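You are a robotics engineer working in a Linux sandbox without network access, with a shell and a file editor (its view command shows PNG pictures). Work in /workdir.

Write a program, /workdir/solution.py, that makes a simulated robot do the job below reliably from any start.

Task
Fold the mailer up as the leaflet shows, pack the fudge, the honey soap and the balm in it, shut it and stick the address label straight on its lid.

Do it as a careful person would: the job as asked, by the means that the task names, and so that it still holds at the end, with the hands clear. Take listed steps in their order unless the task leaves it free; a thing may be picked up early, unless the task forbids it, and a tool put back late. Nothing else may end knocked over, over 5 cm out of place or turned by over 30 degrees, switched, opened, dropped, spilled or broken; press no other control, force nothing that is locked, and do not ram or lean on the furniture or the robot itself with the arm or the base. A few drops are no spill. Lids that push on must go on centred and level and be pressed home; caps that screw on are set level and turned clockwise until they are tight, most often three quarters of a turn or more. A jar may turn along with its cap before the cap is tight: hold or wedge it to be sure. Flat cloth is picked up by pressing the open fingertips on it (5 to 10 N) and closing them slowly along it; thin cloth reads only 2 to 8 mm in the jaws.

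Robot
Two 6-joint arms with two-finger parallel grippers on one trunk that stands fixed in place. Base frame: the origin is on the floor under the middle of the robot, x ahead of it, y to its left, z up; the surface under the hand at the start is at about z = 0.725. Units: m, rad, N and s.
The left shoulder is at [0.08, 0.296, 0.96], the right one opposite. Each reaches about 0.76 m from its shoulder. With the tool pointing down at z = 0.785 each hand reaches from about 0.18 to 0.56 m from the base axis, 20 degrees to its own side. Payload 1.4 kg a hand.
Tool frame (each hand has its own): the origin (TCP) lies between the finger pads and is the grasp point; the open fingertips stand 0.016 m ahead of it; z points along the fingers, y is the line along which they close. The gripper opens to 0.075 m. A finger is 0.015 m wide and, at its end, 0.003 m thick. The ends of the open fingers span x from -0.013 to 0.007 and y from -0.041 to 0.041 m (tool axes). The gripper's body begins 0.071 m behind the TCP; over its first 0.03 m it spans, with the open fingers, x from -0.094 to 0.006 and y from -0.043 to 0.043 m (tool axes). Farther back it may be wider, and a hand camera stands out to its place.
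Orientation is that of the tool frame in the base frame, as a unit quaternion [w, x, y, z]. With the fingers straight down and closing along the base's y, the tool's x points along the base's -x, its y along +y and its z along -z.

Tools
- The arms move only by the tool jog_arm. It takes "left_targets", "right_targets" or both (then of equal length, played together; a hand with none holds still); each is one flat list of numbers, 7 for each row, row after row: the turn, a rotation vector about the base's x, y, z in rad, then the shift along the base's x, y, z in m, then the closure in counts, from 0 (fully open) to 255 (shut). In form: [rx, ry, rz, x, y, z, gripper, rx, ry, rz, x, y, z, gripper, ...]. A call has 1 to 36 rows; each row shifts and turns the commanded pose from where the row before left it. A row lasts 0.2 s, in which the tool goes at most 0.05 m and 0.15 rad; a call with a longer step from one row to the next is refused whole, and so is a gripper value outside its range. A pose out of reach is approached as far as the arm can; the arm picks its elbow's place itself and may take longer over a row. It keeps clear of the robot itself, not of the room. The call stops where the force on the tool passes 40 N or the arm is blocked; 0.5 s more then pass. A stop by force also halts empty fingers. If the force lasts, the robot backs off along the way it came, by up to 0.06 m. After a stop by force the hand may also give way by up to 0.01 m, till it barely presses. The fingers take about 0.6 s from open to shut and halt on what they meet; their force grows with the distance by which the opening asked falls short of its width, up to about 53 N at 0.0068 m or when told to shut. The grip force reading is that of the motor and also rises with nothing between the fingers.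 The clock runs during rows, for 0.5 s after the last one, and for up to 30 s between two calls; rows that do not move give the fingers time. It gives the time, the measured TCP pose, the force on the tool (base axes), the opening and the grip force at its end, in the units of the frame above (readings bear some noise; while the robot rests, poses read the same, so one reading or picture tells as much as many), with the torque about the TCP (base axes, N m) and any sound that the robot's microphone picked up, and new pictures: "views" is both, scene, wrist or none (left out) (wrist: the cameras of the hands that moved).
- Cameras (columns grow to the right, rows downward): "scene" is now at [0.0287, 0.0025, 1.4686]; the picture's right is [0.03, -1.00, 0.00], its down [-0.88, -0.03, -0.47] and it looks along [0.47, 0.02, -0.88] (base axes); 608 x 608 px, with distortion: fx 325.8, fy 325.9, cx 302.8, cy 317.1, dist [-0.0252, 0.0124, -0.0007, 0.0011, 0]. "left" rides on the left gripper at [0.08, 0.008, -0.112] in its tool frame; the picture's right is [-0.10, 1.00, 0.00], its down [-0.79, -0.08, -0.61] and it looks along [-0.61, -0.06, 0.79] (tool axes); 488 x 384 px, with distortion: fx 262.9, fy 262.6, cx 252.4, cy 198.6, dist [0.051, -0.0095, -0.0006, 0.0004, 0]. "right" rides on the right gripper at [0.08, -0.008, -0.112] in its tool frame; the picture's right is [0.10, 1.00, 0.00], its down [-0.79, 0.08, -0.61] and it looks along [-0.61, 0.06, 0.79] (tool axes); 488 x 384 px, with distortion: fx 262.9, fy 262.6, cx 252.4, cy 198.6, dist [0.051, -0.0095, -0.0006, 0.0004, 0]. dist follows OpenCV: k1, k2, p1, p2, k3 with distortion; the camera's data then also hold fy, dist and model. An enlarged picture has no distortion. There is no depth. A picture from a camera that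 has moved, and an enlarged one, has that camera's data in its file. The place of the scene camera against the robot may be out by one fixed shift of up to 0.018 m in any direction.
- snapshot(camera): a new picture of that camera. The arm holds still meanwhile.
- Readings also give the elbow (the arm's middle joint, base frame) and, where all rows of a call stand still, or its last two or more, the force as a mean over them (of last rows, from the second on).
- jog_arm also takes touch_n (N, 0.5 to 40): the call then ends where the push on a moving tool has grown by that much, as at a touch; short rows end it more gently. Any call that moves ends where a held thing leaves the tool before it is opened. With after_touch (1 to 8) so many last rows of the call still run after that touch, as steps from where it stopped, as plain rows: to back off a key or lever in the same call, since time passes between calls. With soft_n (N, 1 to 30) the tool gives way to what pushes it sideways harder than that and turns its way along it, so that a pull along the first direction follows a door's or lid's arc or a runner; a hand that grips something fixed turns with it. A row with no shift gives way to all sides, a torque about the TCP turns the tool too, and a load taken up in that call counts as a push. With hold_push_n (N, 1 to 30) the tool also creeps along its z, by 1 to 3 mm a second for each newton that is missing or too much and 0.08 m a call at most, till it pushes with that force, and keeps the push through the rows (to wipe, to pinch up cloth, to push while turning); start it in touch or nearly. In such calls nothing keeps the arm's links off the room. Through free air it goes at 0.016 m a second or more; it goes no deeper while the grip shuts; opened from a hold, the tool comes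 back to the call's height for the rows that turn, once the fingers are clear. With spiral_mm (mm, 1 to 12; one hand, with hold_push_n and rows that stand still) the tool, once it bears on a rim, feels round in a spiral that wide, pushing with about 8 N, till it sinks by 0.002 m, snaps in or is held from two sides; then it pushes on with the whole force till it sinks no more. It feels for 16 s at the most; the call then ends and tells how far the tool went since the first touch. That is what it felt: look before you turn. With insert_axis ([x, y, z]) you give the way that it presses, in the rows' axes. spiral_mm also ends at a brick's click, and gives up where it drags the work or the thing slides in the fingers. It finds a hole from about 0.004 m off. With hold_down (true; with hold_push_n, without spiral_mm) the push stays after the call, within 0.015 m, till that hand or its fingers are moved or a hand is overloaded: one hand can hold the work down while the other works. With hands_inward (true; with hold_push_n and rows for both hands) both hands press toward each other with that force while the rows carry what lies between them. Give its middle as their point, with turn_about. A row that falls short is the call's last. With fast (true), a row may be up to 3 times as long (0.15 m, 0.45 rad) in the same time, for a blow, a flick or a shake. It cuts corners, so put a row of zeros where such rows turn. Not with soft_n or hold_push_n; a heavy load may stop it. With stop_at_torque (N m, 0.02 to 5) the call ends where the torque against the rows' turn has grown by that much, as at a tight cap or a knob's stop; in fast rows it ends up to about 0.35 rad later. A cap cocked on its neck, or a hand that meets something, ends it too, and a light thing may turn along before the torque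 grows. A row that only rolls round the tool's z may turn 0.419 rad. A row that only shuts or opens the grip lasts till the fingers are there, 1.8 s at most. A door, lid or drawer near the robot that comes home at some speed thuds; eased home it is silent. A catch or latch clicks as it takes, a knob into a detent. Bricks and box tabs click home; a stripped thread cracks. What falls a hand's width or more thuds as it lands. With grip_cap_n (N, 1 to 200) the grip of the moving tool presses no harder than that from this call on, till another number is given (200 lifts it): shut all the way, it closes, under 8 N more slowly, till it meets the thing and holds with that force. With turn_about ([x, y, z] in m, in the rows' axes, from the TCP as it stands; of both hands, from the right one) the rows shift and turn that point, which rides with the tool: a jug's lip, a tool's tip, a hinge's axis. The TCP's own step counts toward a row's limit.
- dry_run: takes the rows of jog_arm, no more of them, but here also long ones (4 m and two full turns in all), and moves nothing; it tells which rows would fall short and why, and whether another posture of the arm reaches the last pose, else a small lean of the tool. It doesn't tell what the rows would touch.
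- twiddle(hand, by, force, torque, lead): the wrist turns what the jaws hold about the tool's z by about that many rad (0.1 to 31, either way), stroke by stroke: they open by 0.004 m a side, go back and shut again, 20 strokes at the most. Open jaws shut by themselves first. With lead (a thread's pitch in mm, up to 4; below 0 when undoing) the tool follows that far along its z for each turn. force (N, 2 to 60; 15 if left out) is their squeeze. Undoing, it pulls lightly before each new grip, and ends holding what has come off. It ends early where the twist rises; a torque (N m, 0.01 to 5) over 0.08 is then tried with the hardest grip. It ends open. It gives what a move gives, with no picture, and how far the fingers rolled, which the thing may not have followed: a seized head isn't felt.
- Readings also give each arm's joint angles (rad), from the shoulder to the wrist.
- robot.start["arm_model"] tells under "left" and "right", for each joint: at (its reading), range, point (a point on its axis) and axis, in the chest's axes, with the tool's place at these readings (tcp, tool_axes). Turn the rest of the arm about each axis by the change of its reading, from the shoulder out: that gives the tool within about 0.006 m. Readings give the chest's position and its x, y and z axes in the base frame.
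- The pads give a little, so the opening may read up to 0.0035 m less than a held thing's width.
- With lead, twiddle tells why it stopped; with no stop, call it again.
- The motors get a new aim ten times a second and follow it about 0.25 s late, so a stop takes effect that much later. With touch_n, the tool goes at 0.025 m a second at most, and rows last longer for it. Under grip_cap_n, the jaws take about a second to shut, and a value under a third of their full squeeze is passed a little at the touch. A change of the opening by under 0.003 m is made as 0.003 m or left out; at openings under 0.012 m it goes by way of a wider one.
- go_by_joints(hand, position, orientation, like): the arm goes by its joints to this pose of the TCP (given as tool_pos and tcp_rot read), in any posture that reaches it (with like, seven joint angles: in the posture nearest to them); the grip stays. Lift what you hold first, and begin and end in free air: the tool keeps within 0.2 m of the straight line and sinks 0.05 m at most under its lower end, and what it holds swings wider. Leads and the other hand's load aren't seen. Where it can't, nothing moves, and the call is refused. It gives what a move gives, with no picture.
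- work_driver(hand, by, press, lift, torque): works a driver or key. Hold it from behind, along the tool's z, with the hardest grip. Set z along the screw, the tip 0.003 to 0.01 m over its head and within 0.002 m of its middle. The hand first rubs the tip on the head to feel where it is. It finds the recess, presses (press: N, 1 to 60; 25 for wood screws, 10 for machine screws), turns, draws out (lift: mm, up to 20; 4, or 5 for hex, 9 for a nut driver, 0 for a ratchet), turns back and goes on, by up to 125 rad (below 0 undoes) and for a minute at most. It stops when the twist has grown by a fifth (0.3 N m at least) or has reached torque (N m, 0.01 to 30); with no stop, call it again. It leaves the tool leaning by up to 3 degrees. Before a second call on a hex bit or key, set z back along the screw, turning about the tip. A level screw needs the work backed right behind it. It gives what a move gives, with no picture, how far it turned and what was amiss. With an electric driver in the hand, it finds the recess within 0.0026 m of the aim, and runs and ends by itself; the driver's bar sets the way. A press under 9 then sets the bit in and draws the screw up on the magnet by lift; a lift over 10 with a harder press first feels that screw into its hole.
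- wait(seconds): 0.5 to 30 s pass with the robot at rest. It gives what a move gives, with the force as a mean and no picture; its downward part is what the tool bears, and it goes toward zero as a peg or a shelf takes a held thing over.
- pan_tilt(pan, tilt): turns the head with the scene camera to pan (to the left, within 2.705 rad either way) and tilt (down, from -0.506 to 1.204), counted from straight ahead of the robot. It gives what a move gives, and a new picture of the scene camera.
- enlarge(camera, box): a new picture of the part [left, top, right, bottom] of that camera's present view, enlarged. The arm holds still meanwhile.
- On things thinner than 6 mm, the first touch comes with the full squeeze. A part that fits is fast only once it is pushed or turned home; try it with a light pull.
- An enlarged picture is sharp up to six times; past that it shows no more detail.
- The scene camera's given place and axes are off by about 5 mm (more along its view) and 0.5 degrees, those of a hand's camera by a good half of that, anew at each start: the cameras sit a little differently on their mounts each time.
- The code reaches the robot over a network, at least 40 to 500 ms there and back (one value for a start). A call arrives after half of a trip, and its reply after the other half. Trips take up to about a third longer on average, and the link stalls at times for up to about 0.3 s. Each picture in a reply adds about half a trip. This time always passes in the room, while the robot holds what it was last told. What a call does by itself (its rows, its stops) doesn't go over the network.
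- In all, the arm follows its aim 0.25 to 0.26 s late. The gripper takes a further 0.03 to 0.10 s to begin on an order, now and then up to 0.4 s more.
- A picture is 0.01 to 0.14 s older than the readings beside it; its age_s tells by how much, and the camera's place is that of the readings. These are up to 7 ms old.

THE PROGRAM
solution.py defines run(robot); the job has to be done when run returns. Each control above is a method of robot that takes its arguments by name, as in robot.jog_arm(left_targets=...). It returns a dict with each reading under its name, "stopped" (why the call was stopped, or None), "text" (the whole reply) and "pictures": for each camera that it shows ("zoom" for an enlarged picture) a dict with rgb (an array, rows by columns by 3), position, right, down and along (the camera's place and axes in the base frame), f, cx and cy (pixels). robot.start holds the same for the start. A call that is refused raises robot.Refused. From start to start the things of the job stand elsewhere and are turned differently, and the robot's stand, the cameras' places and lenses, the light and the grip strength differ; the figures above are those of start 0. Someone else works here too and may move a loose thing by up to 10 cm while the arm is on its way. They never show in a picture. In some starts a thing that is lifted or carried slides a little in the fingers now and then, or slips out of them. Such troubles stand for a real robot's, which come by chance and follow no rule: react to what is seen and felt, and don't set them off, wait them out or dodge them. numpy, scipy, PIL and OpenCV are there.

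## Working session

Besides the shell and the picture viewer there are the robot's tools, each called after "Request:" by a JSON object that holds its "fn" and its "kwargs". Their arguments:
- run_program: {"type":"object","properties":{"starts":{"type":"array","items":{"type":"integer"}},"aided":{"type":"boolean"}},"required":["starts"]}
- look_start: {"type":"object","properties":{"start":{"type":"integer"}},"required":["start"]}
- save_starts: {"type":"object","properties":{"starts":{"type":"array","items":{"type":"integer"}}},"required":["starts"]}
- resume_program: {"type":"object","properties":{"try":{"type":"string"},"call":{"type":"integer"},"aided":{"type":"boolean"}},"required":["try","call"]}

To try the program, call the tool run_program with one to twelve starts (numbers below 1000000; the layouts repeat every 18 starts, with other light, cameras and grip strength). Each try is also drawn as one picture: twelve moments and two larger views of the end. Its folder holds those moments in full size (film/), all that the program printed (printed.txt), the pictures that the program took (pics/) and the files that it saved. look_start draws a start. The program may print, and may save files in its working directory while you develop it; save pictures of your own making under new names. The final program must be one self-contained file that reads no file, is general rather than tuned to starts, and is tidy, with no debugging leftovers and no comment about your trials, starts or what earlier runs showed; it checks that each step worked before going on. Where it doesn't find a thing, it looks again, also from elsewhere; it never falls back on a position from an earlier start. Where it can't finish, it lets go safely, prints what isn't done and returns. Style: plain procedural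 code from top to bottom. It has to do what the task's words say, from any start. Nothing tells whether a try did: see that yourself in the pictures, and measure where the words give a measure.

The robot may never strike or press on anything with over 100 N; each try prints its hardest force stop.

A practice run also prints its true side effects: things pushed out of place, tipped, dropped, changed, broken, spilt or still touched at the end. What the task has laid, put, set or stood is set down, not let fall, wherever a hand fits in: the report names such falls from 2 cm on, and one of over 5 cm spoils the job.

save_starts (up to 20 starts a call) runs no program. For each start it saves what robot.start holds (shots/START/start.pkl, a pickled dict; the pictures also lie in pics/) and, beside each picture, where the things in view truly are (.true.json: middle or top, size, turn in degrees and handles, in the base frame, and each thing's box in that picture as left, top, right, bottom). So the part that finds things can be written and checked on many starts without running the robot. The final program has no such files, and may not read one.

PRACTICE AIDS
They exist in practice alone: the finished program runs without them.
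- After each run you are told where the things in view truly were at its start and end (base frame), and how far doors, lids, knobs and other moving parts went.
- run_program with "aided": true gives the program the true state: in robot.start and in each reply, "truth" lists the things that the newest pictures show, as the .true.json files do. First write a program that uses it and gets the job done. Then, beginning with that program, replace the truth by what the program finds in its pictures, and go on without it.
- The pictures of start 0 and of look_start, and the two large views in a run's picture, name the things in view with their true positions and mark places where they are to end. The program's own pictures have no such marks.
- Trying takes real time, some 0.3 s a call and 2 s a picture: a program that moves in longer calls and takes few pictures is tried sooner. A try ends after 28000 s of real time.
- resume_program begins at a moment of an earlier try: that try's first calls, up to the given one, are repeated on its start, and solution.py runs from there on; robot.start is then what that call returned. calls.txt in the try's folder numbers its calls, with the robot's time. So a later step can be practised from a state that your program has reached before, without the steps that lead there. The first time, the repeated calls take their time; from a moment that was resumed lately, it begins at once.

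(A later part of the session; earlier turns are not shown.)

```bash
cd /workdir && cat src/10_base.py src/20_arm.py src/30_cam.py | cut -c1-240
```

```text
"""Fold a roll-end mailer, pack it, shut it and label it.

Poses are 4x4 matrices. Lengths are in millimetres and angles in degrees, except at the robot's interface.
The mailer's frame lies under the middle of its floor: u towards the lid, v to the left, w up.
"""
import contextlib
import itertools
import re

import cv2
import numpy as np
from scipy.ndimage import map_coordinates
from scipy.spatial import cKDTree

SIDES = ("left", "right")
SIGN = {"left": 1, "right": -1}
OTHER = {"left": "right", "right": "left"}
TABLE = 725.0
TIP = 16.0
OPEN = 75.0
JOINTS = [0, 1, 3, 4, 5, 6]
STIFFNESS = np.array([500, 500, 350, 18, 13, 11.0])
X, Y, Z = np.eye(3)
S = {}


class Failed(Exception):
    """A step did not work."""


def expect(condition, complaint):
    if not condition:
        raise Failed(complaint)


# ---------------------------------------------------------------- geometry

def vec(*a):
    return np.array(a, float)


def unit(v):
    v = np.asarray(v, float)
    return v / np.linalg.norm(v, axis=-1, keepdims=True)


def rodrigues(w):
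    return cv2.Rodrigues(np.asarray(w, float))[0]


def rotvec(R):
    w = 0.5 * vec(R[2, 1] - R[1, 2], R[0, 2] - R[2, 0], R[1, 0] - R[0, 1])
    s, c = np.linalg.norm(w), 0.5 * (R[0, 0] + R[1, 1] + R[2, 2] - 1)
    if s < 1e-6:
        return w if c > 0 else cv2.Rodrigues(np.ascontiguousarray(R[:3, :3]))[0].ravel()
    return w * np.arctan2(s, c) / s


def pose(R=None, p=(0, 0, 0)):
    T = np.eye(4)
    if R is not None:
        T[:3, :3] = R[:3, :3]
    T[:3, 3] = p
    return T


def shift(*p):
    return pose(None, p if len(p) == 3 else p[0])


def turn(axis, degrees, about=(0, 0, 0)):
    R = rodrigues(unit(axis) * np.radians(degrees))
    return pose(R, about - R @ np.asarray(about, float))


def twist(x):
    return pose(rodrigues(x[:3]), x[3:6])


def inv(T):
    return pose(T[:3, :3].T, -T[:3, :3].T @ T[:3, 3])


def apply(T, points):
    return np.asarray(points, float) @ T[:3, :3].T + T[:3, 3]


def squared_up(R):
    u, _, vt = np.linalg.svd(np.asarray(R, float))
    return u @ vt


def blend(A, B, s):
    R = rodrigues(s * rotvec(B[:3, :3] @ A[:3, :3].T)) @ A[:3, :3]
    return pose(R, A[:3, 3] + s * (B[:3, 3] - A[:3, 3]))


def gap(A, B):
    """Distance (mm) and angle (degrees) between two poses."""
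    return np.linalg.norm(A[:3, 3] - B[:3, 3]), np.degrees(np.linalg.norm(rotvec(A[:3, :3] @ B[:3, :3].T)))


def heading(T):
    return np.degrees(np.arctan2(T[1, 0], T[0, 0]))


def wrap(degrees, period=360.0):
    return (degrees + period / 2) % period - period / 2


def hand(p, yaw=0.0, pitch=0.0, roll=0.0):
    """Pose of the fingertips at p. With no angles they point down and the hand's camera is on the -x side.

    yaw turns the hand about the vertical, pitch swings the tips away from the camera's side,
    roll swings them to the hand's left.
    """
    down = pose(np.diag([-1.0, 1.0, -1.0]))
    return shift(p) @ turn(Z, yaw) @ turn(Y, -pitch) @ turn(X, roll) @ down


def gauss_newton(residuals, x, steps, rounds=6):
    """Least squares with numeric derivatives; returns the solution and its normal matrix."""
    x = np.array(x, float)
    for _ in range(rounds):
        r = residuals(x)
        J = np.stack([(residuals(x + d) - r) / s for d, s in zip(np.diag(steps), steps)], 1)
        x -= np.linalg.solve(J.T @ J, J.T @ r)
    return x, J.T @ J


def up(height, T):
    return shift(0, 0, height) @ T


# ---------------------------------------------------------------- arms

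def read_arm(start, side):
    """Kinematic model of an arm. Its tool point is the middle of the fingertips."""
    m = start["arm_model"][side]
    chest = 1e3 * np.array(start["chest position"])
    tcp = pose(squared_up(np.array(m["tool_axes"]).T), 1e3 * np.array(m["tcp"]) + chest)
    arm = {"at": np.array(m["at"])[JOINTS], "range": np.array(m["range"])[JOINTS],
           "point": 1e3 * np.array(m["point"])[JOINTS] + chest, "axis": unit(np.array(m["axis"])[JOINTS]),
           "tip": tcp @ shift(0, 0, TIP), "error": np.zeros(18), "views": [], "width": OPEN, "lost": False, "load": []}
    arm["eye"] = inv(arm["tip"]) @ given_camera(start["pictures"][side])
    arm["aim"] = np.array(start[side + "_joint angles"])[JOINTS]
    arm["sent"] = read_tcp(start, side)
    return arm


def read_tcp(reply, side):
    w, *v = reply[side + "_tcp_rot"]
    n = np.linalg.norm(v)
    return pose(rodrigues(np.array(v) / n * 2 * np.arctan2(n, w)), 1e3 * np.array(reply[side + "_tool_pos"]))


def chain(arm, q):
    """Fingertip pose, joint points and joint axes of the nominal arm."""
    R, t, points, axes = np.eye(3), np.zeros(3), [], []
    for point, axis, angle in zip(arm["point"], arm["axis"], q - arm["at"]):
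        points.append(R @ point + t)
        axes.append(R @ axis)
        R = R @ rodrigues(axis * angle)
        t = points[-1] - R @ point
    return pose(R, t) @ arm["tip"], np.array(points), np.array(axes)


def mount(arm, error):
    return shift(arm["point"][0]) @ twist(error[6:12]) @ shift(-arm["point"][0])


def true_tip(arm, q, error=None):
    error = arm["error"] if error is None else error
    return mount(arm, error) @ chain(arm, q + error[:6])[0]


def true_eye(arm, q, error=None):
    error = arm["error"] if error is None else error
    return true_tip(arm, q, error) @ arm["eye"] @ twist(error[12:])


def solve(arm, T, q=None):
    """Joint readings that truly bring the fingertips to T, and how far (mm) they fall short."""
    offset = arm["error"][:6]
    goal = inv(mount(arm, arm["error"])) @ T
    q = np.array(arm["aim"] if q is None else q)
    low, high = arm["range"].T + [[0.02], [-0.02]]
    for _ in range(40):
        now, points, axes = chain(arm, q + offset)
        e = np.r_[goal[:3, 3] - now[:3, 3], 150 * rotvec(goal[:3, :3] @ now[:3, :3].T)]
        if np.linalg.norm(e) < 0.02:
            break
        J = np.vstack([np.cross(axes, now[:3, 3] - points).T, 150 * axes.T])
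        step = J.T @ np.linalg.solve(J @ J.T + 25 * np.eye(6), e)
        q = np.clip(q + step * min(1, 0.4 / np.abs(step).max()), low, high)
    return q, np.linalg.norm(e)


def joints(side):
    return np.array(S["reply"][side + "_joint angles"])[JOINTS] if S["robot"] else S[side]["aim"]


def tip(side):
    """Where the fingertips truly are."""
    return true_tip(S[side], joints(side))


def aim(side):
    """Where the fingertips were last told to be."""
    return true_tip(S[side], S[side]["aim"])


def lag(side):
    return gap(tip(side), aim(side))[0]


def opening(side):
    return 1e3 * S["reply"][side + "_gripper_width"]


def force(side):
    return np.array(S["reply"][side + "_contact_force"])


def posture(side, T):
    """Joint readings for a pose, in the arm's usual posture; None where it is out of reach."""
    q, short = solve(S[side], T, S[side]["at"])
    return q if short < 0.5 else None


def place_and_width(item, place, width):
    """A path's items are poses (reached in a straight line), joint readings, openings, or pairs of a place and an opening."""
    return item if isinstance(item, tuple) else (place, item) if np.isscalar(item) else (item, width)


def waypoints(side, path, speed):
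    """Cuts a path into rows of joint readings and opening, beginning with the present ones."""
    arm = S[side]
    T, width, q = aim(side), arm["width"], arm["aim"]
    rows = [np.r_[q, width]]
    for item in path:
        place, goal_width = place_and_width(item, T, width)
        by_joints, start = place.ndim == 1, q
        goal = true_tip(arm, place) if by_joints else place
        far, angle = gap(T, goal)
        if by_joints:
            passed = [true_tip(arm, start + s * (place - start)) for s in np.linspace(0, 1, 9)]
            far, angle = 8 * np.max([gap(A, B) for A, B in zip(passed, passed[1:])], 0)
        count = max(1, int(np.ceil(max(far / (0.2 * speed), angle / min(8.0, 0.2 * speed), abs(goal_width - width) / 25) - 1e-3)))
        for s in np.arange(1, count + 1) / count:
            q, short = (start + s * (place - start), 0) if by_joints else solve(arm, blend(T, goal, s), q)
            expect(short < 8, f"the {side} hand cannot reach {np.round(goal[:3, 3])}")
            rows.append(np.r_[q, width + (goal_width - width) * s])
        T, width = goal, goal_width
    return np.array(rows)


def targets(side, rows):
    """The robot's relative rows for these joint readings and openings."""
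    arm, flat = S[side], []
    for row in rows:
        T = chain(arm, row[:6])[0] @ shift(0, 0, -TIP)
        w, d = rotvec(T[:3, :3] @ arm["sent"][:3, :3].T), (T[:3, 3] - arm["sent"][:3, 3]) / 1e3
        w, d = w * min(1, 0.149 / (np.linalg.norm(w) + 1e-9)), d * min(1, 0.0498 / (np.linalg.norm(d) + 1e-9))
        arm["sent"] = pose(rodrigues(w) @ arm["sent"][:3, :3], arm["sent"][:3, 3] + 1e3 * d)
        arm["aim"], arm["width"] = row[:6], row[6]
        flat += [*map(float, w), *map(float, d), float(np.clip(255 * (1 - row[6] / OPEN), 0, 255))]
    return flat


def move(paths, speed=150.0, settle=0, **options):
    """Plays a path for one hand or both ({side: path}); the shorter one is stretched to end with the other.

    A call that is cut short leaves the robot's command where the hand is. Where that came only from easing a pinch, the rest is played on.
    """
    if not S["robot"]:
        return mime(paths)
    plans = {side: waypoints(side, paths.get(side, ()), speed) for side in SIDES}
    count = max(len(rows) for rows in plans.values()) - 1
    shares = np.r_[np.arange(1, count + 1) / count, np.ones(settle)]
    plans = {side: np.stack([np.interp(shares, np.linspace(0, 1, len(rows)), column) for column in rows.T], 1) for side, rows in plans.items()}
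    moving, first, stops = list(paths), 0, 0
    while (left := len(shares) - first) > 0:
        size = int(np.ceil(left / np.ceil(left / 36)))
        reply = S["reply"] = S["robot"].jog_arm(**options, **{side + "_targets": targets(side, plans[side][first:first + size]) for side in moving})
        S["clicks"] += reply["text"].count("click")
        if reply["stopped"]:
            row = re.search(r"row (\d+)", reply["stopped"])
            moving, size, stops = SIDES, int(row[1]) - 1 if row else size - 1, stops + 1
        if reply["stopped"] or any("out of reach" in key for key in reply):
            for side in moving:
                S[side].update(aim=joints(side), sent=chain(S[side], joints(side))[0] @ shift(0, 0, -TIP), lost=True)
        if reply["stopped"]:
            expect("left the tool" in reply["stopped"] and stops < 3 and not S["left"]["load"], reply["stopped"])
        first += size


def go(side, *path, **options):
    move({side: path}, **options)


def pause(seconds):
    if S["robot"]:
        S["reply"] = S["robot"].wait(seconds=seconds)


# ---------------------------------------------------------------- cameras

def given_camera(picture):
    axes = np.stack([picture["right"], picture["down"], picture["along"]], 1)
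    return pose(squared_up(axes), 1e3 * np.array(picture["position"]))


def view_of(picture, camera):
    """A picture with its lens, the best known pose of its camera and a measure of yellowness."""
    rgb = picture["rgb"][..., :3].astype(np.float32)
    view = {"rgb": rgb, "camera": camera, "f": vec(picture["f"], picture.get("fy") or picture["f"]),
            "centre": vec(picture["cx"], picture["cy"]), "dist": picture.get("dist"),
            "yellow": (np.minimum(rgb[..., 0], rgb[..., 1]) - rgb[..., 2]) / (rgb.sum(-1) + 20)}
    if camera == "scene":
        view["pose"] = S["scene"] @ given_camera(picture)
    else:
        view["joints"] = joints(camera)
        view["pose"] = true_eye(S[camera], view["joints"])
    return view


def snapshot(camera):
    return view_of(S["robot"].snapshot(camera=camera)["pictures"][camera], camera)


def close_up(points, margin=10.0):
    """An enlarged scene picture that holds these points."""
    spots = project(S["overview"], points)
    middle, half = (spots.max(0) + spots.min(0)) / 2, max(51, (spots.max(0) - spots.min(0)).max() / 2 + margin)
    size = S["overview"]["rgb"].shape[0]
    half = min(half, size / 2 - 1)
    middle = np.clip(middle, half, size - 1 - half)
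    box = [int(v) for v in (*(middle - half), *(middle + half))]
    return view_of(S["robot"].enlarge(camera="scene", box=box)["pictures"]["zoom"], "scene")


def project(view, points, camera_pose=None):
    c = apply(inv(view["pose"] if camera_pose is None else camera_pose), points)
    depth = np.maximum(c[..., 2], 1.0)
    x, y = c[..., 0] / depth, c[..., 1] / depth
    if view["dist"] is not None:
        k1, k2, p1, p2, k3 = view["dist"]
        r2 = np.minimum(x * x + y * y, 3.0)
        k = 1 + r2 * (k1 + r2 * (k2 + r2 * k3))
        x, y = x * k + 2 * p1 * x * y + p2 * (r2 + 2 * x * x), y * k + p1 * (r2 + 2 * y * y) + 2 * p2 * x * y
    return np.stack([x, y], -1) * view["f"] + view["centre"]


def sample(image, spots, order=1):
    return map_coordinates(image, [spots[..., 1], spots[..., 0]], order=order, mode="constant")


def from_above(view, image, frame, xs, ys):
    """The image as it lies on the x-y plane of a frame: rows go with xs, columns with ys."""
    x, y = np.meshgrid(xs, ys, indexing="ij")
    spots = project(view, apply(frame, np.stack([x, y, 0 * x], -1))).astype(np.float32)
    return cv2.remap(image, spots[..., 0], spots[..., 1], cv2.INTER_LINEAR)


def unhidden(view):
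    """1 where the picture shows the room, 0 at its rim and behind the shut fingers of its own hand."""
    mask = np.zeros(view["rgb"].shape[:2], np.uint8)
    mask[3:-3, 3:-3] = 1
    if view["camera"] != "scene":
        own = [(235, 148), (210, 200), (165, 250), (160, 275), (90, 285), (90, 384), (445, 384), (445, 285),
               (345, 270), (335, 240), (290, 195), (270, 148)]
        cv2.fillPoly(mask, [np.array(own)], 0)
    return mask
```

View /workdir/pics/m.png

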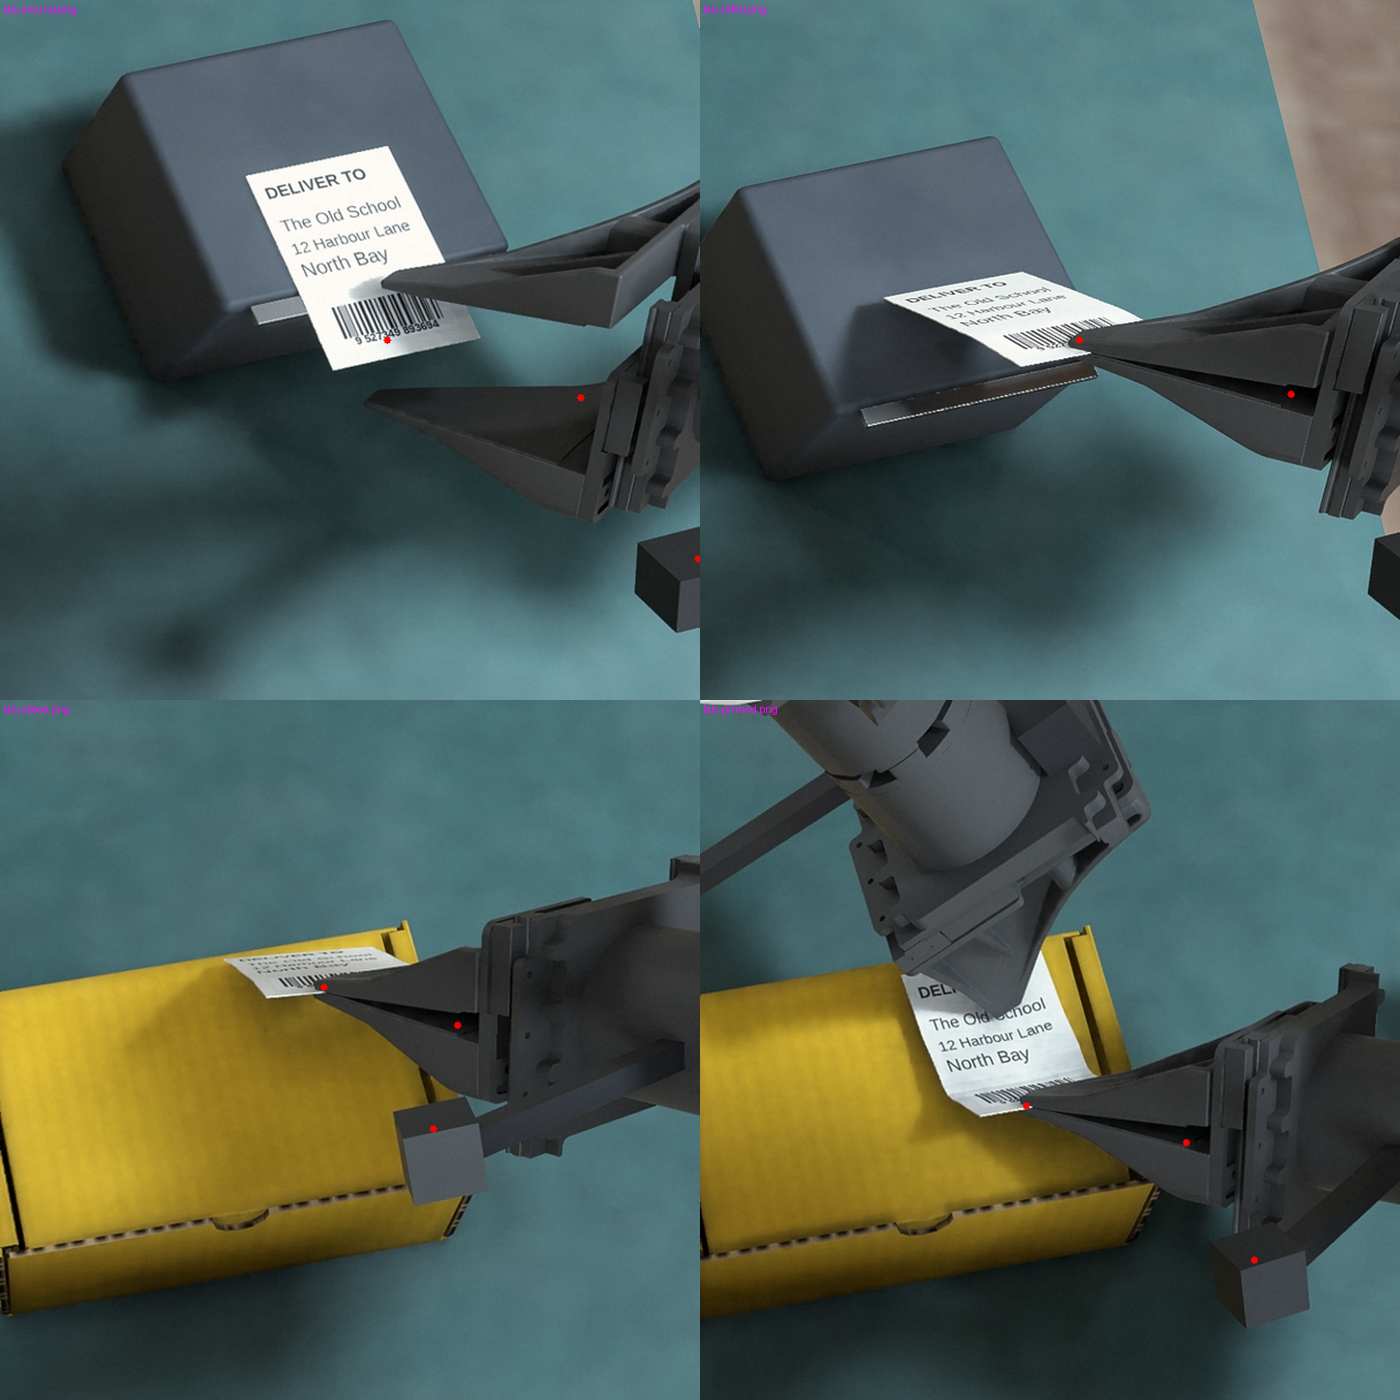

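```bash
cd /workdir && ls src dev; grep -n "def lab(" -A26 dev/*.py | cut -c1-280; cat src/46_things.py | cut -c1-240
```

```text
dev:
a.py
build.py
cal1.pkl
cal1.py
cal2.py
cal3.py
devtools.py
e.sh
e1.py
e2.py
ed.py
g.sh
genposes.py
geo1.py
h.sh
k.sh
keep_ears.py
keep_front.py
kin.py
lab.sh
layouts.py
lib0.py
m.py
o1.py
o2.py
o20.py
o21.py
o22.py
o23.py
o24.py
o25.py
o26.py
o27.py
o28.py
o29.py
o3.py
o30.py
o31.py
o32.py
o33.py
o34.py
o35.py
o36.py
o37.py
o38.py
o39.py
o4.py
o40.py
o41.py
o42.py
o43.py
o44.py
o45.py
o46.py
o47.py
o48.py
o49.py
o5.py
o50.py
o51.py
o52.py
o6.py
o7.py
o8.py
o9.py
off.py
old_60_fold.py
p.sh
poses.py
probe_rows.pkl
q.sh
r.py
rect.py
s1.py
s2.py
s3.py
vis0.py
x.py
x0.py
x1.py
x10.py
x11.py
x11b.py
x11c.py
x11d.py
x11e.py
x11f.py
x12.py
x13.py
x2.py
x3.py
x4.py
x40.py
x5.py
x6.py
x7.py
x8.py
x9.py
y1.py
y2.py
y3.py
y4.py
y5.py
y6.py
z1.py

src:
10_base.py
20_arm.py
30_cam.py
35_model.py
40_blank.py
45_track.py
46_things.py
48_route.py
50_start.py
60_handling.py
70_fold.py
78_pack.py
80_shut.py
90_label.py
95_job.py
dev/devtools.py:95:def lab(tag):
dev/devtools.py-96-    if not S["robot"]: return
dev/devtools.py-97-    v = close_up(apply(tip("right") if tag in ("around", "lifted") else label_spot(), [(80, 80, 60), (-80, -80, 60), (80, -80, -20), (-80, 80, -20)]))
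dev/devtools.py-98-    im = v["rgb"].astype(np.uint8).copy()
dev/devtools.py-99-    for q in project(v, apply(tip("right"), [(0, 0, 0), (86, 0, -135), (6, 0, -70)])): cv2.circle(im, tuple(int(c) for c in q), 3, (255, 0, 0), -1)
dev/devtools.py-100-    cv2.imwrite("lab_" + tag + ".png", im[..., ::-1])
dev/devtools.py-101-    T = S["robot"].truth; t = T.get("address label")
dev/devtools.py-102-    if t: B = inv(shift(0, 0, -1.5) @ true_pose(T["mailer"]) @ turn(Z, 90)) @ true_pose(t) @ turn(Z, 90)
dev/devtools.py-103-    if t and tag in ("around", "lifted", "above"): print("     in hand", apply(inv(tip("right")) @ S["box"], B[:3, 3]), "q", np.degrees(joints("right")), "lag", round(lag("right"), 1))
dev/devtools.py-104-    print("   LAB", S["robot"].n, tag, force("right"), round(opening("right"), 1), t and (B[:3, 3], round(heading(B)), t["tilt"], t["foot_top_z"]))
dev/devtools.py-105-NAMES = ["cal left", "calibrate", "ready", "back", "second", "front", "rears", "lside", "rside", "topack", "fudge", "soap", "balm", "tuck", "rwing", "lwing", "shut", "label"]
dev/devtools.py-106-SHORTS = {what: name for (what, _), name in zip(JOB, NAMES)}
dev/devtools.py-107-def drive(first=None, last=None, tries=1):
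dev/devtools.py-108-    S.setdefault("later", np.zeros((0, 4)))
dev/devtools.py-109-    if first: S["way"] = None
dev/devtools.py-110-    if isinstance(S.get("busy"), tuple): S["busy"] = S["busy"][0]
dev/devtools.py-111-    for what, step in JOB[NAMES.index(first) + 1 if first else 0:NAMES.index(last) + 1 if last else None]:
dev/devtools.py-112-        t0, name = time.process_time(), SHORTS[what]
dev/devtools.py-113-        try:
dev/devtools.py-114-            if tries == 1:
dev/devtools.py-115-                S["tries"] = 0; step()
dev/devtools.py-116-            else: attempt(what, step)
dev/devtools.py-117-        except (Failed, S["robot"].Refused) as why:
dev/devtools.py-118-            print("FAILED", name, why); say("GAVE UP", name, str(why)[:100]); truth(look=True); photo("failed_" + name)
dev/devtools.py-119-            if tries > 1:
dev/devtools.py-120-                with contextlib.suppress(Failed, S["robot"].Refused): retreat()
dev/devtools.py-121-            return
--
dev/y6.py:1:def lab(tag):
dev/y6.py-2-    v = close_up(apply(tip("right"), [(80, 80, 60), (-80, -80, 60), (80, -80, -20), (-80, 80, -20)]))
dev/y6.py-3-    cv2.imwrite(tag + ".png", v["rgb"].astype(np.uint8)[..., ::-1])
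dev/y6.py-4-    photo(tag + "2", "right")
dev/y6.py-5-    t = S["robot"].fresh.get("address label")
dev/y6.py-6-    print(S["robot"].n, tag, tip("right")[:3, 3], force("right"), round(opening("right"), 1), t and [t[k] for k in ("centre", "yaw", "tilt", "foot_top_z")])
dev/y6.py-7-def run(robot):
dev/y6.py-8-    restore(robot)
dev/y6.py-9-    S["angles"].update(lid=90.0, tuck=90.0); S["firm"] = set(PANELS)
dev/y6.py-10-    S["box"] = shift(398, -24, TABLE) @ turn(Z, -6); print(look_at_mailer()); show()
dev/y6.py-11-    L = shift(464 + 21, -337.5, 800) @ turn(Z, -33)
dev/y6.py-12-    spot = S["box"] @ shift(0, -18, 65.7)
dev/y6.py-13-    ways = [((b, f), lowest_tilt(L, (b, f), 55), lowest_tilt(spot, (b, f), 55)) for f in (1, -1) for b in range(-45, 61, 15)]
dev/y6.py-14-    print(ways)
dev/y6.py-15-    way, a, b = min(ways, key=lambda w: w[1] + w[2])
dev/y6.py-16-    take_label(L, way, a); mark("taken")
dev/y6.py-17-    lay_label(spot, way, b); mark("laid")


# ---------------------------------------------------------------- finding the other things

THINGS = {  # colour, length, width, height of the top face, thickness of what has that colour
    "fudge": ("purple", 89, 47, 18, 18), "soap": ("green", 68, 43, 18, 18), "balm": ("white", 43, 43, 18, 0), "label": ("white", 85, 60, 75, 0),
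    "fudge on edge": ("purple", 89, 18, 47, 47), "soap on edge": ("green", 68, 18, 44, 44)}
GRID = np.arange(100, 901, 2.0), np.arange(-700, 701, 2.0)


def colour(view, name):
    """How much (0 to 1) each pixel has this colour. White is judged against the table's brightness."""
    if name not in view:
        r, g, b = np.log(cv2.GaussianBlur(view["rgb"], (0, 0), 0.6) + 4).transpose(2, 0, 1)
        red, blue = r - g, b - g
        teal = np.minimum(-red - 0.15, blue + 0.2) / 0.1
        dim = np.median(r[teal > 0.5]) if np.mean(teal > 0.5) > 0.02 else np.percentile(r, 20)
        view.update(purple=(np.minimum(red + 0.15, blue) - 0.1) / 0.12, green=(np.minimum(-red, -blue) - 0.08) / 0.15, teal=teal,
                    white=np.minimum((r - dim - 0.45) / 0.45, (0.38 - np.maximum(np.abs(red), np.abs(blue))) / 0.15))
    return np.clip(view[name], 0, 1)


def shape_of(name):
    _, length, width, top, thick = THINGS[name]
    around = np.radians(np.arange(0, 360, 15))
    outline = np.c_[np.cos(around), np.sin(around)] if length == width else np.array([(1, 1), (1, -1), (-1, -1), (-1, 1)])
    return np.array([(*p, w) for p in outline * (length / 2, width / 2) for w in (top, top - thick)])


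def contrast(view, image, points, band):
    """How much more of the colour lies just inside the outline of these points than just outside it."""
    hull = cv2.convexHull(project(view, points).astype(np.float32))[:, 0]
    sides = np.roll(hull, -1, 0) - hull
    lengths = np.linalg.norm(sides, axis=1) + 1e-6
    spots = (hull + sides * np.linspace(0.08, 0.92, 9)[:, None, None, None]
             + (sides[:, ::-1] * (1, -1) / lengths[:, None]) * band * vec(-1, -0.4, 0.4, 1)[:, None, None])
    return np.nan_to_num(vec(0.5, 0.5, -0.5, -0.5) @ sample(image, spots)).mean(0) @ lengths / lengths.sum()


def fit_thing(view, name, T, steps=(8, 4, 2, 1, 0.4)):
    """Shifts and turns a thing from T till its outline matches; gives the quality of the match and the pose.

    A hand's camera is near enough to tell its distance as well.
    """
    shape, image = shape_of(name), colour(view, THINGS[name][0])
    scale = np.linalg.norm(np.diff(project(view, apply(T, [(0, 0, 18), (0, 1, 18)])), axis=0))
    for step in steps:
        def rated(T):
            return contrast(view, image, apply(T, shape), max(1.5, 1.5 * step * scale, 1.5 * scale)), T

        axes = [X, Y] + [unit(apply(inv(T), view["pose"][:3, 3]) - shape.mean(0))] * (view["camera"] != "scene" and step < 4)
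        tries = [shift(s * step * axis) for s in (1, -1) for axis in axes] + [turn(Z, s * 1.5 * step) for s in (1, -1) if name != "balm"]
        best = max((rated(T @ turn(Z, a)) for a in range(0, 180 if step == 8 and name != "balm" else 1, 15)), key=lambda found: found[0])
        while (better := max((rated(best[1] @ D) for D in tries), key=lambda found: found[0]))[0] > best[0] + 1e-4:
            best = better
        T = best[1]
    return best


def spot_thing(view, name):
    """The best match for a thing anywhere in a picture; None where there is none."""
    tint, length, width, top, _ = THINGS[name]
    image = colour(view, tint)
    r = np.hypot(*np.meshgrid(*[np.arange(-70, 71, 2.0)] * 2))
    inner, outer = r < width / 2, np.abs(r - np.hypot(length, width * (length != width)) / 2 - 11) < 5
    flat = from_above(view, image, shift(0, 0, TABLE + top), *GRID)
    score = cv2.filter2D(flat, -1, (inner / inner.sum() - 3 * outer / outer.sum()).astype(np.float32))
    found = []
    while len(found) < 3 and score.max() > 0.3:
        i, j = np.unravel_index(score.argmax(), score.shape)
        quality, T = fit_thing(view, name, shift(GRID[0][i], GRID[1][j], TABLE))
        found.append((score.max() + quality, T))
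        cv2.circle(score, (int(j), int(i)), 25, 0, -1)
    rating, T = max(found, key=lambda found: found[0], default=(0, None))
    return T if rating > (1.1 if tint == "white" else 0.8) else None


def outlines(view, image):
    """Convex outlines on the table of the patches that have a colour, the largest first."""
    flat = from_above(view, image, shift(0, 0, TABLE), *GRID)
    flat = cv2.morphologyEx((flat > 0.5).astype(np.uint8), cv2.MORPH_OPEN, np.ones((5, 5), np.uint8))
    patches = sorted(cv2.findContours(flat, cv2.RETR_EXTERNAL, cv2.CHAIN_APPROX_SIMPLE)[0], key=cv2.contourArea, reverse=True)
    return [np.c_[GRID[0][p[:, 0, 1]], GRID[1][p[:, 0, 0]]].astype(np.float32) for p in patches if cv2.contourArea(p) > 1500]


def survey_table(view):
    """Notes the part of the table that is in sight and the leaflet that stands on it."""
    S["table"] = cv2.convexHull(np.vstack(outlines(view, colour(view, "teal"))))
    for patch in outlines(view, colour(view, "white")):
        if abs(patch[:, 1].mean()) < 400 and patch[:, 0].mean() > 550:
            hull = cv2.approxPolyDP(cv2.convexHull(patch), 6, True)[:, 0]
            a, b = max(zip(hull, np.roll(hull, -1, 0)), key=lambda e: abs(e[0][1] - e[1][1]) - 1.5 * (e[0][0] + e[1][0]))
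            foot = shift(*(a + b) / 2, TABLE) @ turn(Z, wrap(np.degrees(np.arctan2(*(b - a)[::-1])) - 90, 180))
            S["things"]["leaflet"] = block(foot @ turn(Y, 12), 0, np.linalg.norm(b - a), 280)
            return
```

```bash
cd /workdir && cat src/45_track.py | cut -c1-240; cat src/35_model.py | cut -c1-240
```

```text
# ---------------------------------------------------------------- following the mailer as it is folded

def rim_samples(outline, spacing=5.0):
    """Points along a panel's outline on both faces, with the outline's direction at each."""
    points, tangents = [], []
    for a, b in zip(outline, np.roll(outline, -1, 0)):
        count = int(np.linalg.norm(b - a) / spacing)
        for k in range(count):
            points += [(*(a + (b - a) * (k + 0.5) / count), w) for w in (0.0, CARD)]
            tangents += [(*unit(b - a), 0.0)] * 2
    return np.array(points), np.array(tangents)


RIMS = {name: rim_samples(panel[3]) for name, panel in PANELS.items()}


def corners(name, box, angles):
    outline = PANELS[name][3]
    return apply(box @ panel_pose(name, angles), [(*p, w) for w in (0.0, CARD) for p in outline])


def silhouette(view, box, angles):
    mask = np.zeros(view["yellow"].shape, np.uint8)
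    for name in PANELS:
        hull = cv2.convexHull(np.clip(project(view, corners(name, box, angles)), -4000, 4000).astype(np.float32))
        cv2.fillConvexPoly(mask, np.round(hull * 16).astype(np.int32), 1, shift=4)
    return mask


def placed_rims(box, angles):
    poses = {name: box @ panel_pose(name, angles) for name in PANELS}
    points = np.vstack([apply(poses[name], RIMS[name][0]) for name in PANELS])
    tangents = np.vstack([RIMS[name][1] @ poses[name][:3, :3].T for name in PANELS])
    middles = np.vstack([[apply(poses[name], RIMS[name][0].mean(0))] * len(RIMS[name][0]) for name in PANELS])
    return points, tangents, unit(points - middles)


def fit_mailer(view, box, angles, loose, reaches=(30, 20, 12, 8, 5, 3, 3)):
    """The pose, and the crease angles named in loose (with their spreads), that match the card's silhouette."""
    names = list(loose)
    spread = np.r_[20, 20, 8, [loose[name] for name in names]]

    def state(x):
        return box @ shift(x[0], x[1], 0) @ turn(Z, x[2]), {**angles, **{n: angles.get(n, 0.0) + d for n, d in zip(names, x[3:])}}

    x = np.zeros(len(spread))
    for reach in reaches:
        points, tangents, outward = placed_rims(*state(x))
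        spots, across, found = find_edges(view, points, outward, tangents, reach)
        model = project(view, points)
        rim = (sample(silhouette(view, *state(x)), model + 2.0 * across, 0) == 0) & (sample(unhidden(view), model, 0) == 1)
        found &= rim

        def miss(x):
            return ((project(view, placed_rims(*state(x))[0][found]) - spots[found]) * across[found]).sum(1)

        for _ in range(2):
            scale = max(0.7, (reach - 2) / 4)
            weight = 0.4 / scale / np.sqrt(1 + (miss(x) / scale) ** 2)
            x, _ = gauss_newton(lambda x: np.r_[weight * miss(x), x / spread], x, np.full(len(x), 0.01), 1)
    return state(x)


def mismatch(view, box, angles):
    """Card that is seen outside the model's silhouette and table that is seen inside it, as a share of the silhouette."""
    shape, rim = silhouette(view, box, angles), np.ones((7, 7), np.uint8)
    card = (view["yellow"] > 0.2) & (cv2.dilate(shape, rim) == 0) & on_table(view)
    return (card.sum() + (colour(view, "teal")[cv2.erode(shape, rim) == 1] > 0.5).sum()) / max(1, shape.sum())


def on_table(view):
    """The pixels that show the table or what stands before it, but for the leaflet."""
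    mask = np.zeros(view["yellow"].shape, np.uint8)
    table = np.c_[S["table"][:, 0], np.full(len(S["table"]), TABLE)]
    for points, value in ((table, 1), (S["things"].get("leaflet"), 0)):
        if points is not None:
            hull = cv2.convexHull(np.clip(project(view, points), -4000, 4000).astype(np.int32))
            cv2.fillConvexPoly(mask, hull, value)
            cv2.polylines(mask, [hull], True, 0, 25)
    return mask == 1


def search_mailer(view):
    """Where the mailer's present shape lies, after it has been moved a long way."""
    xs, best = np.arange(-420, 421, 4.0), (-np.inf, None)
    card = ((view["yellow"] > 0.2) & on_table(view)) - (colour(view, "teal") > 0.5).astype(np.float32)
    frame = shift(S["box"][:3, 3])
    flat = np.pad(from_above(view, card, frame, xs, xs), 40)
    for angle in range(-45, 46, 5):
        shape = from_above(view, silhouette(view, S["box"] @ turn(Z, angle), S["angles"]).astype(np.float32), frame, xs, xs)
        score = cv2.matchTemplate(flat, shape, cv2.TM_CCORR)
        i, j = np.unravel_index(score.argmax(), score.shape)
        best = max(best, (score[i, j], shift(4.0 * (i - 40), 4.0 * (j - 40), 0) @ S["box"] @ turn(Z, angle)), key=lambda found: found[0])
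    return best[1]


def locate_mailer(*others, **loose):
    """Updates the mailer's pose and creases from the scene camera. Where they fit badly, the other sets of angles are tried too."""
    def fitted(box, angles):
        spreads = {name: 8.0 for name, angle in angles.items() if angle and name not in S["firm"]}
        box, angles = fit_mailer(view, box, angles, {**spreads, **loose})
        return mismatch(view, box, angles), box, angles

    for search in (False, True):
        if search:
            S["box"] = search_mailer(snapshot("scene"))
        view = close_up(np.vstack([corners(name, S["box"], S["angles"]) for name in PANELS]), 16)
        best = fitted(S["box"], S["angles"])
        for other in others:
            if best[0] > 0.004:
                found = fitted(best[1], {**best[2], **other})
                best = found if found[0] < best[0] - 0.002 else best
        print("   look", round(best[0], 4), search)  #D
        if best[0] < 0.06:
            break
    _, S["box"], S["angles"] = best
    if best[0] > 0.01: overlay("look%d" % S["robot"].n, view)  #D


def stands_out(name, angle):
    """Whether card is seen where a panel at this angle would stand out from the mailer as it is thought to be."""
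    if not S["robot"]:
        return False
    angles = {**S["angles"], name: angle}
    view = close_up(corners(name, S["box"], angles), 16)
    beyond = silhouette(view, S["box"], angles) > cv2.dilate(silhouette(view, S["box"], S["angles"]), np.ones((13, 13), np.uint8))
    print("   stands out", name, beyond.sum(), round((view["yellow"][beyond] > 0.2).mean(), 2))  #D
    return (view["yellow"][beyond] > 0.2).sum() > 0.75 * beyond.sum() + 100


def look_at_mailer(*others, **loose):
    """As locate_mailer, within a step that cannot go on if the mailer has got away."""
    if not S["robot"]:
        return mind(S["box"])
    before = S["box"]
    locate_mailer(*others, **loose)
    far, angle = gap(before, S["box"])
    expect(far < 40 and angle < 20, "the mailer is not where it was")


# ---------------------------------------------------------------- the mailer's panels and creases

CARD = 3.0
HEIGHT = 65.7
HALF_PANELS = {  # parent, crease's axis, a point on it, outline of the left half or left panel on the flat blank
    "floor": (None, Y, (0, 0), [(-56.5, 0), (-56.5, 93.4), (56.5, 93.4), (56.5, 0)]),
    "front": ("floor", Y, (-56.5, 0), [(-108.2, 0), (-111.3, 7.4), (-118.7, 10.5), (-118.7, 90.3), (-56.5, 90.3), (-56.5, 0)]),
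    "back": ("floor", -Y, (56.5, 0), [(56.5, 0), (56.5, 90.3), (119.06, 90.3), (119.06, 0)]),
    "lid": ("back", -Y, (119.06, 0), [(119.06, 0), (119.06, 83.6), (228.6, 83.6), (228.6, 0)]),
    "tuck": ("lid", -Y, (228.6, 0), [(228.6, 0), (228.6, 77.6), (266, 77.6), (275, 75.2), (282.8, 68), (286, 60), (286, 0)]),
    "front ear": ("front", X, (0, 89.85), [(-116.9, 89.85), (-115, 117.8), (-101.8, 142.3), (-63.6, 142.3), (-59.8, 138.6), (-59.8, 89.85)]),
    "back ear": ("back", X, (0, 89.85), [(59.8, 89.85), (59.8, 138.6), (63.6, 142.3), (101.8, 142.3), (115, 117.8), (116.9, 89.85)]),
    "wing": ("lid", X, (0, 82.1), [(122, 82.1), (126.6, 99.2), (133.8, 109.6), (143.9, 119), (156, 127.8), (169.2, 136.3),
                                   (203.8, 136.3), (223.2, 82.1)]),
    "outer": ("floor", X, (0, 93.4), [(-57.9, 93.4), (-57.9, 156.3), (57.9, 156.3), (57.9, 93.4)]),
    "top": ("outer", X, (0, 156.3), [(-53.8, 156.3), (-53.8, 163.1), (53.8, 163.1), (53.8, 156.3)]),
    "inner": ("top", X, (0, 163.1), [(-53.6, 163.1), (-50.9, 224), (50.9, 224), (53.6, 163.1)]),
}


def build_panels():
    panels = {}
    for name, (parent, axis, (u, v), half) in HALF_PANELS.items():
        half = np.array(half, float)
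        if v == 0:
            panels[name] = (parent, axis, vec(u, 0, CARD / 2), np.vstack([half, half[-2:0:-1] * [1, -1]]))
        for side in SIDES if v else ():
            above = parent if parent in panels else f"{side} {parent}"
            panels[f"{side} {name}"] = (above, SIGN[side] * axis, vec(0, SIGN[side] * v, CARD / 2), (half * [1, SIGN[side]])[::SIGN[side]])
    return panels


PANELS = build_panels()


def panel_pose(name, angles):
    """Carries points of a panel from the flat blank to their place in the mailer's frame."""
    parent, axis, point, _ = PANELS[name]
    return np.eye(4) if parent is None else panel_pose(parent, angles) @ turn(axis, angles.get(name, 0.0), point)
```

```bash
cd /workdir && sed -n 1,94p dev/devtools.py | cut -c1-260; sed -n 121,140p dev/devtools.py | cut -c1-260; cat dev/o45.py dev/o48.py | cut -c1-220; sed -n '605,625p' runs/131_start52/calls.txt | cut -c1-150
```

```text
# ---------------------------------------------------------------- DEV ONLY
import pickle, base64, zlib, traceback, time
DEBUG, WHY, LOOK = 1, [], False
np.set_printoptions(precision=1, suppress=True, linewidth=220)
_log, say = open("log.txt", "w", buffering=1), print
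def print(*a, **k):
    if S.get("robot", 1): say(*a, **k, file=_log)
class Counting:
    def __init__(self, robot, n): self.r, self.n, self.start, self.Refused, self.truth = robot, n, robot.start, robot.Refused, {}
    def __getattr__(self, name):
        def f(**kw):
            self.n += 1
            out = getattr(self.r, name)(**kw)
            if out.get("truth"): self.truth.update({t["name"]: t for t in out["truth"]}); self.fresh = {t["name"]: t for t in out["truth"]}
            if out.get("stopped"): print("   [stop]", self.n, str(out["stopped"])[:150])
            for k, v in out.items():
                if "out of reach" in k: print("   [SHORT]", self.n, k[:5], v[:150])
            if name in ("jog_arm", "wait"):
                for line in out["text"].split("\n"):
                    if not re.match(r"t:|left[_ ]|right[_ ]|chest|head pan|stops so far|stopped|truth|picture", line) and line.strip(): print("   [note]", self.n, line[:160])
            return out
        return f
def mark(name):
    st = {k: v for k, v in S.items() if k != "robot"}
    st["reply"] = {k: v for k, v in st["reply"].items() if k != "pictures"}
    st["later"], st["busy"] = (st.get(k, np.zeros((0, 4)))[::7].astype(np.float16).astype(np.float32) for k in ("later", "busy"))
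    st["overview"] = dict(st["overview"], rgb=np.zeros((608, 608, 0)), yellow=None, purple=None, green=None, teal=None, white=None)
    pickle.dump((S["robot"].n, st), open(f"state_{name}.pkl", "wb"))
    print("MARK", name, "call", S["robot"].n, "t", S["reply"]["t"])
def restore(robot):
    n, st = min((pickle.loads(zlib.decompress(base64.b64decode(b))) for b in STATE),
                key=lambda s: np.abs(np.subtract(s[1]["reply"]["left_joint angles"], robot.start["left_joint angles"])).sum() + abs(s[1]["reply"]["t"] - robot.start["t"]))
    S.clear(); S.update(st); S["robot"] = Counting(robot, n)
    S.setdefault("things", {}); S.setdefault("firm", set()); S.setdefault("inside", {n for n in GOODS if n not in S["things"]})
    for sd in SIDES: S[sd].setdefault("load", []); S[sd].setdefault("lost", False)
SHORT = {"front wall": "F", "back wall": "B", "lid": "L", "tuck flap": "T", "front ear": "fe", "back ear": "be", "outer wall": "o", "wall top": "t", "inner wall": "i", "lid wing": "w"}
def truth(tag="", look=None):
    if not S["robot"]: return
    if LOOK if look is None else look:
        close_up(apply(S["box"], [(-130, -200, 0), (-130, 200, 0), (200, 200, 150), (200, -200, 150)]))
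    out = []
    for n, t in sorted(getattr(S["robot"], "fresh", {}).items()):
        if "now" in t:
            n = n[7:]; pre = ""
            for sd in SIDES:
                if n.startswith(sd): pre = sd[0].upper(); n = n[len(sd) + 1:]
            if abs(t["now"]) > 0.6: out.append(f"{pre}{SHORT.get(n, n)}={t['now']:.0f}")
        elif n == "mailer": out.insert(0, f"box{[round(1e3 * c) for c in t['centre']]},{t['yaw']:.0f},{t['tilt']}")
    F = getattr(S["robot"], "fresh", {})
    for sd in SIDES:
        a = [F.get(f"mailer {sd} {k}", {}).get("now") for k in ("outer wall", "wall top", "inner wall")]
        if None not in a and a[2] > 60 and f"{sd} inner" not in S["firm"]:
            p = apply(panel_pose("left inner", dict(zip(("left outer", "left top", "left inner"), a))), (0, 227, 1.5)); out.append(f"TAB{a} {p[1]:.2f} {p[2]:.2f}")
    print("T", S["robot"].n, tag, " ".join(out))
def rep(side, tag=""):
    B = inv(S["box"])
    print(" ", S["robot"].n, tag, side, "tip", (B @ tip(side))[:3, 3], "aim", (B @ aim(side))[:3, 3], "F", B[:3, :3] @ force(side), "w", round(opening(side), 1))

def show(tag=""):
    B = S["box"]
    print("  SEEN", tag, B[:2, 3], round(heading(B), 1), " ".join("".join(w[0] for w in k.split()) + f"={v:.0f}" for k, v in S["angles"].items() if abs(v) > 0.5 and k not in S["firm"]))
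def overlay(name, view=None):
    view = view or close_up(np.vstack([corners(n, S["box"], S["angles"]) for n in PANELS]), 12)
    im = view["rgb"].astype(np.uint8).copy()
    for n in PANELS:
        c = project(view, corners(n, S["box"], S["angles"])); k = len(c) // 2
        cv2.polylines(im, [np.round(c[k:] * 16).astype(np.int32)], True, (255, 0, 0), 1, cv2.LINE_AA, 4)
    cv2.imwrite(name + ".png", im[..., ::-1])
def photo(name, camera=None):
    if not S["robot"]: return
    v = snapshot(camera) if camera else close_up(apply(S["box"], [(-130, -170, 0), (-130, 170, 0), (120, 170, 150), (120, -170, 150)]))
    cv2.imwrite(name + ".png", v["rgb"].astype(np.uint8)[..., ::-1])
def side_hand(p, az, el, spin=0): return hand(p, -az, 0, -(90 - el)) @ turn(Z, spin)
def st(t, *sides):
    if not S["robot"]: return
    B = inv(S["box"])
    print("  ", t, *[f"{s[0].upper()} {(B @ tip(s))[:3, 3]} aim{(B @ aim(s))[:3, 3]} F{B[:3, :3] @ force(s)} w{opening(s):.1f}" for s in sides], end=" "); truth()
def wz(name, side, box=(190, 110, 310, 200)):
    im = S["robot"].enlarge(camera=side, box=list(box))["pictures"]["zoom"]["rgb"]
    cv2.imwrite(name + ".png", im[..., :3][..., ::-1])
def zoom(name, *pts, margin=10):
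    v = close_up(apply(S["box"], pts), margin)
    cv2.imwrite(name + ".png", v["rgb"].astype(np.uint8)[..., ::-1])
def true_pose(t):
    return shift(1e3 * np.array(t["centre"])) @ turn(Z, t["yaw"])
def goods(tag):
    if not S["robot"]: return
    T = S["robot"].truth
    if "mailer" not in T: return
    B = inv(shift(0, 0, -1.5) @ true_pose(T["mailer"]) @ turn(Z, 90))
    if tag == "held": print("     tip", (inv(S["box"]) @ tip("left"))[:3, 3], end="")
    print("   G", tag, *[f"{k} {(B @ true_pose(T[k]))[:3, 3]} {wrap(heading(B @ true_pose(T[k])), 180):.0f} t{T[k]['tilt']}" for k in ("fudge", "honey soap", "balm") if k in T])
            return
        S["at"] = name; print("cpu", round(time.process_time() - t0, 1), end=" "); mark(name)
    say("ALL DONE")
exec(open('/workdir/dev/o32.py').read().split('if __name__=="__main__":\n    layout')[0])
def load(run,mark):
    S.clear(); S.update(pickle.load(open(f'/workdir/runs/{run}/state_{mark}.pkl','rb'))[1]); S["robot"]=1
def table(label,tilts=range(15,76,10)):
    for flip in (-1,1):
        for swing in range(-90,91,15):
            row=[]
            for tilt in tilts:
                G=pinching(label,(swing,flip),tilt,0)
                row.append(min(leeway("right",T) for T in (G,up(55,G),shift(-28*label[:3,0])@G)))
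            tree=cKDTree(S["things"]["feeder"]); G=pinching(label,(swing,flip),35,0); q=posture("right",G)
            if max(row)>-25: print(flip,swing,[round(r) for r in row], q is not None and round(room("right",q,29,tree)))
if __name__=="__main__":
    load("114_start33","shut"); print(S["right"]["error"][9:12],S["seen"]["label"][:3,3])
    table(up(75,S["seen"]["label"])); print("lid"); table(label_spot())
exec(open('/workdir/dev/off.py').read())
from PIL import Image
def pic(path):
    d=json.load(open(path+'.json')); d['rgb']=np.array(Image.open(path+'.png').convert('RGB'))
    return d
S.update(scene=np.eye(4),things={})
if __name__=="__main__":
  for p in ('runs/123_start31/pics/010_scene','runs/123_start30/pics/682_scene'):
    d=pic(p); print({k:v for k,v in d.items() if k!='rgb'})
    v=view_of(d,'scene')
    name='label'
    tint, length, width, top, _ = THINGS[name]
    image = colour(v, tint)
    r = np.hypot(*np.meshgrid(*[np.arange(-70, 71, 2.0)] * 2))
    inner, outer = r < width / 2, np.abs(r - np.hypot(length, width * (length != width)) / 2 - 11) < 5
    flat = from_above(v, image, shift(0, 0, TABLE + top), *GRID)
    score = cv2.filter2D(flat, -1, (inner / inner.sum() - outer / outer.sum()).astype(np.float32))
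    for k in range(6):
        i, j = np.unravel_index(score.argmax(), score.shape)
        q,T=fit_thing(v, name, shift(GRID[0][i], GRID[1][j], TABLE)); print(round(score.max(),2),round(q,2),T[:2,3],heading(T))
        cv2.circle(score, (int(j), int(i)), 25, 0, -1)
    cv2.imwrite('/workdir/pics/w%s.png'%p[14:16],cv2.resize(np.uint8(255*image),None,fx=1.3,fy=1.3))
605 1039.8 s enlarge
606 1043.4 s jog_arm
607 1043.5 s snapshot
608 1046.0 s jog_arm
609 1047.0 s jog_arm
610 1047.0 s enlarge
611 1049.1 s jog_arm
612 1051.3 s jog_arm
613 1051.3 s enlarge
614 1051.5 s enlarge
615 1054.6 s jog_arm
616 1055.5 s jog_arm
617 1055.6 s enlarge
618 1055.7 s enlarge
619 1056.8 s jog_arm
620 1056.8 s enlarge
621 1057.0 s enlarge
622 1058.2 s jog_arm
623 1061.8 s jog_arm
624 1066.1 s jog_arm
625 1067.4 s jog_arm
```

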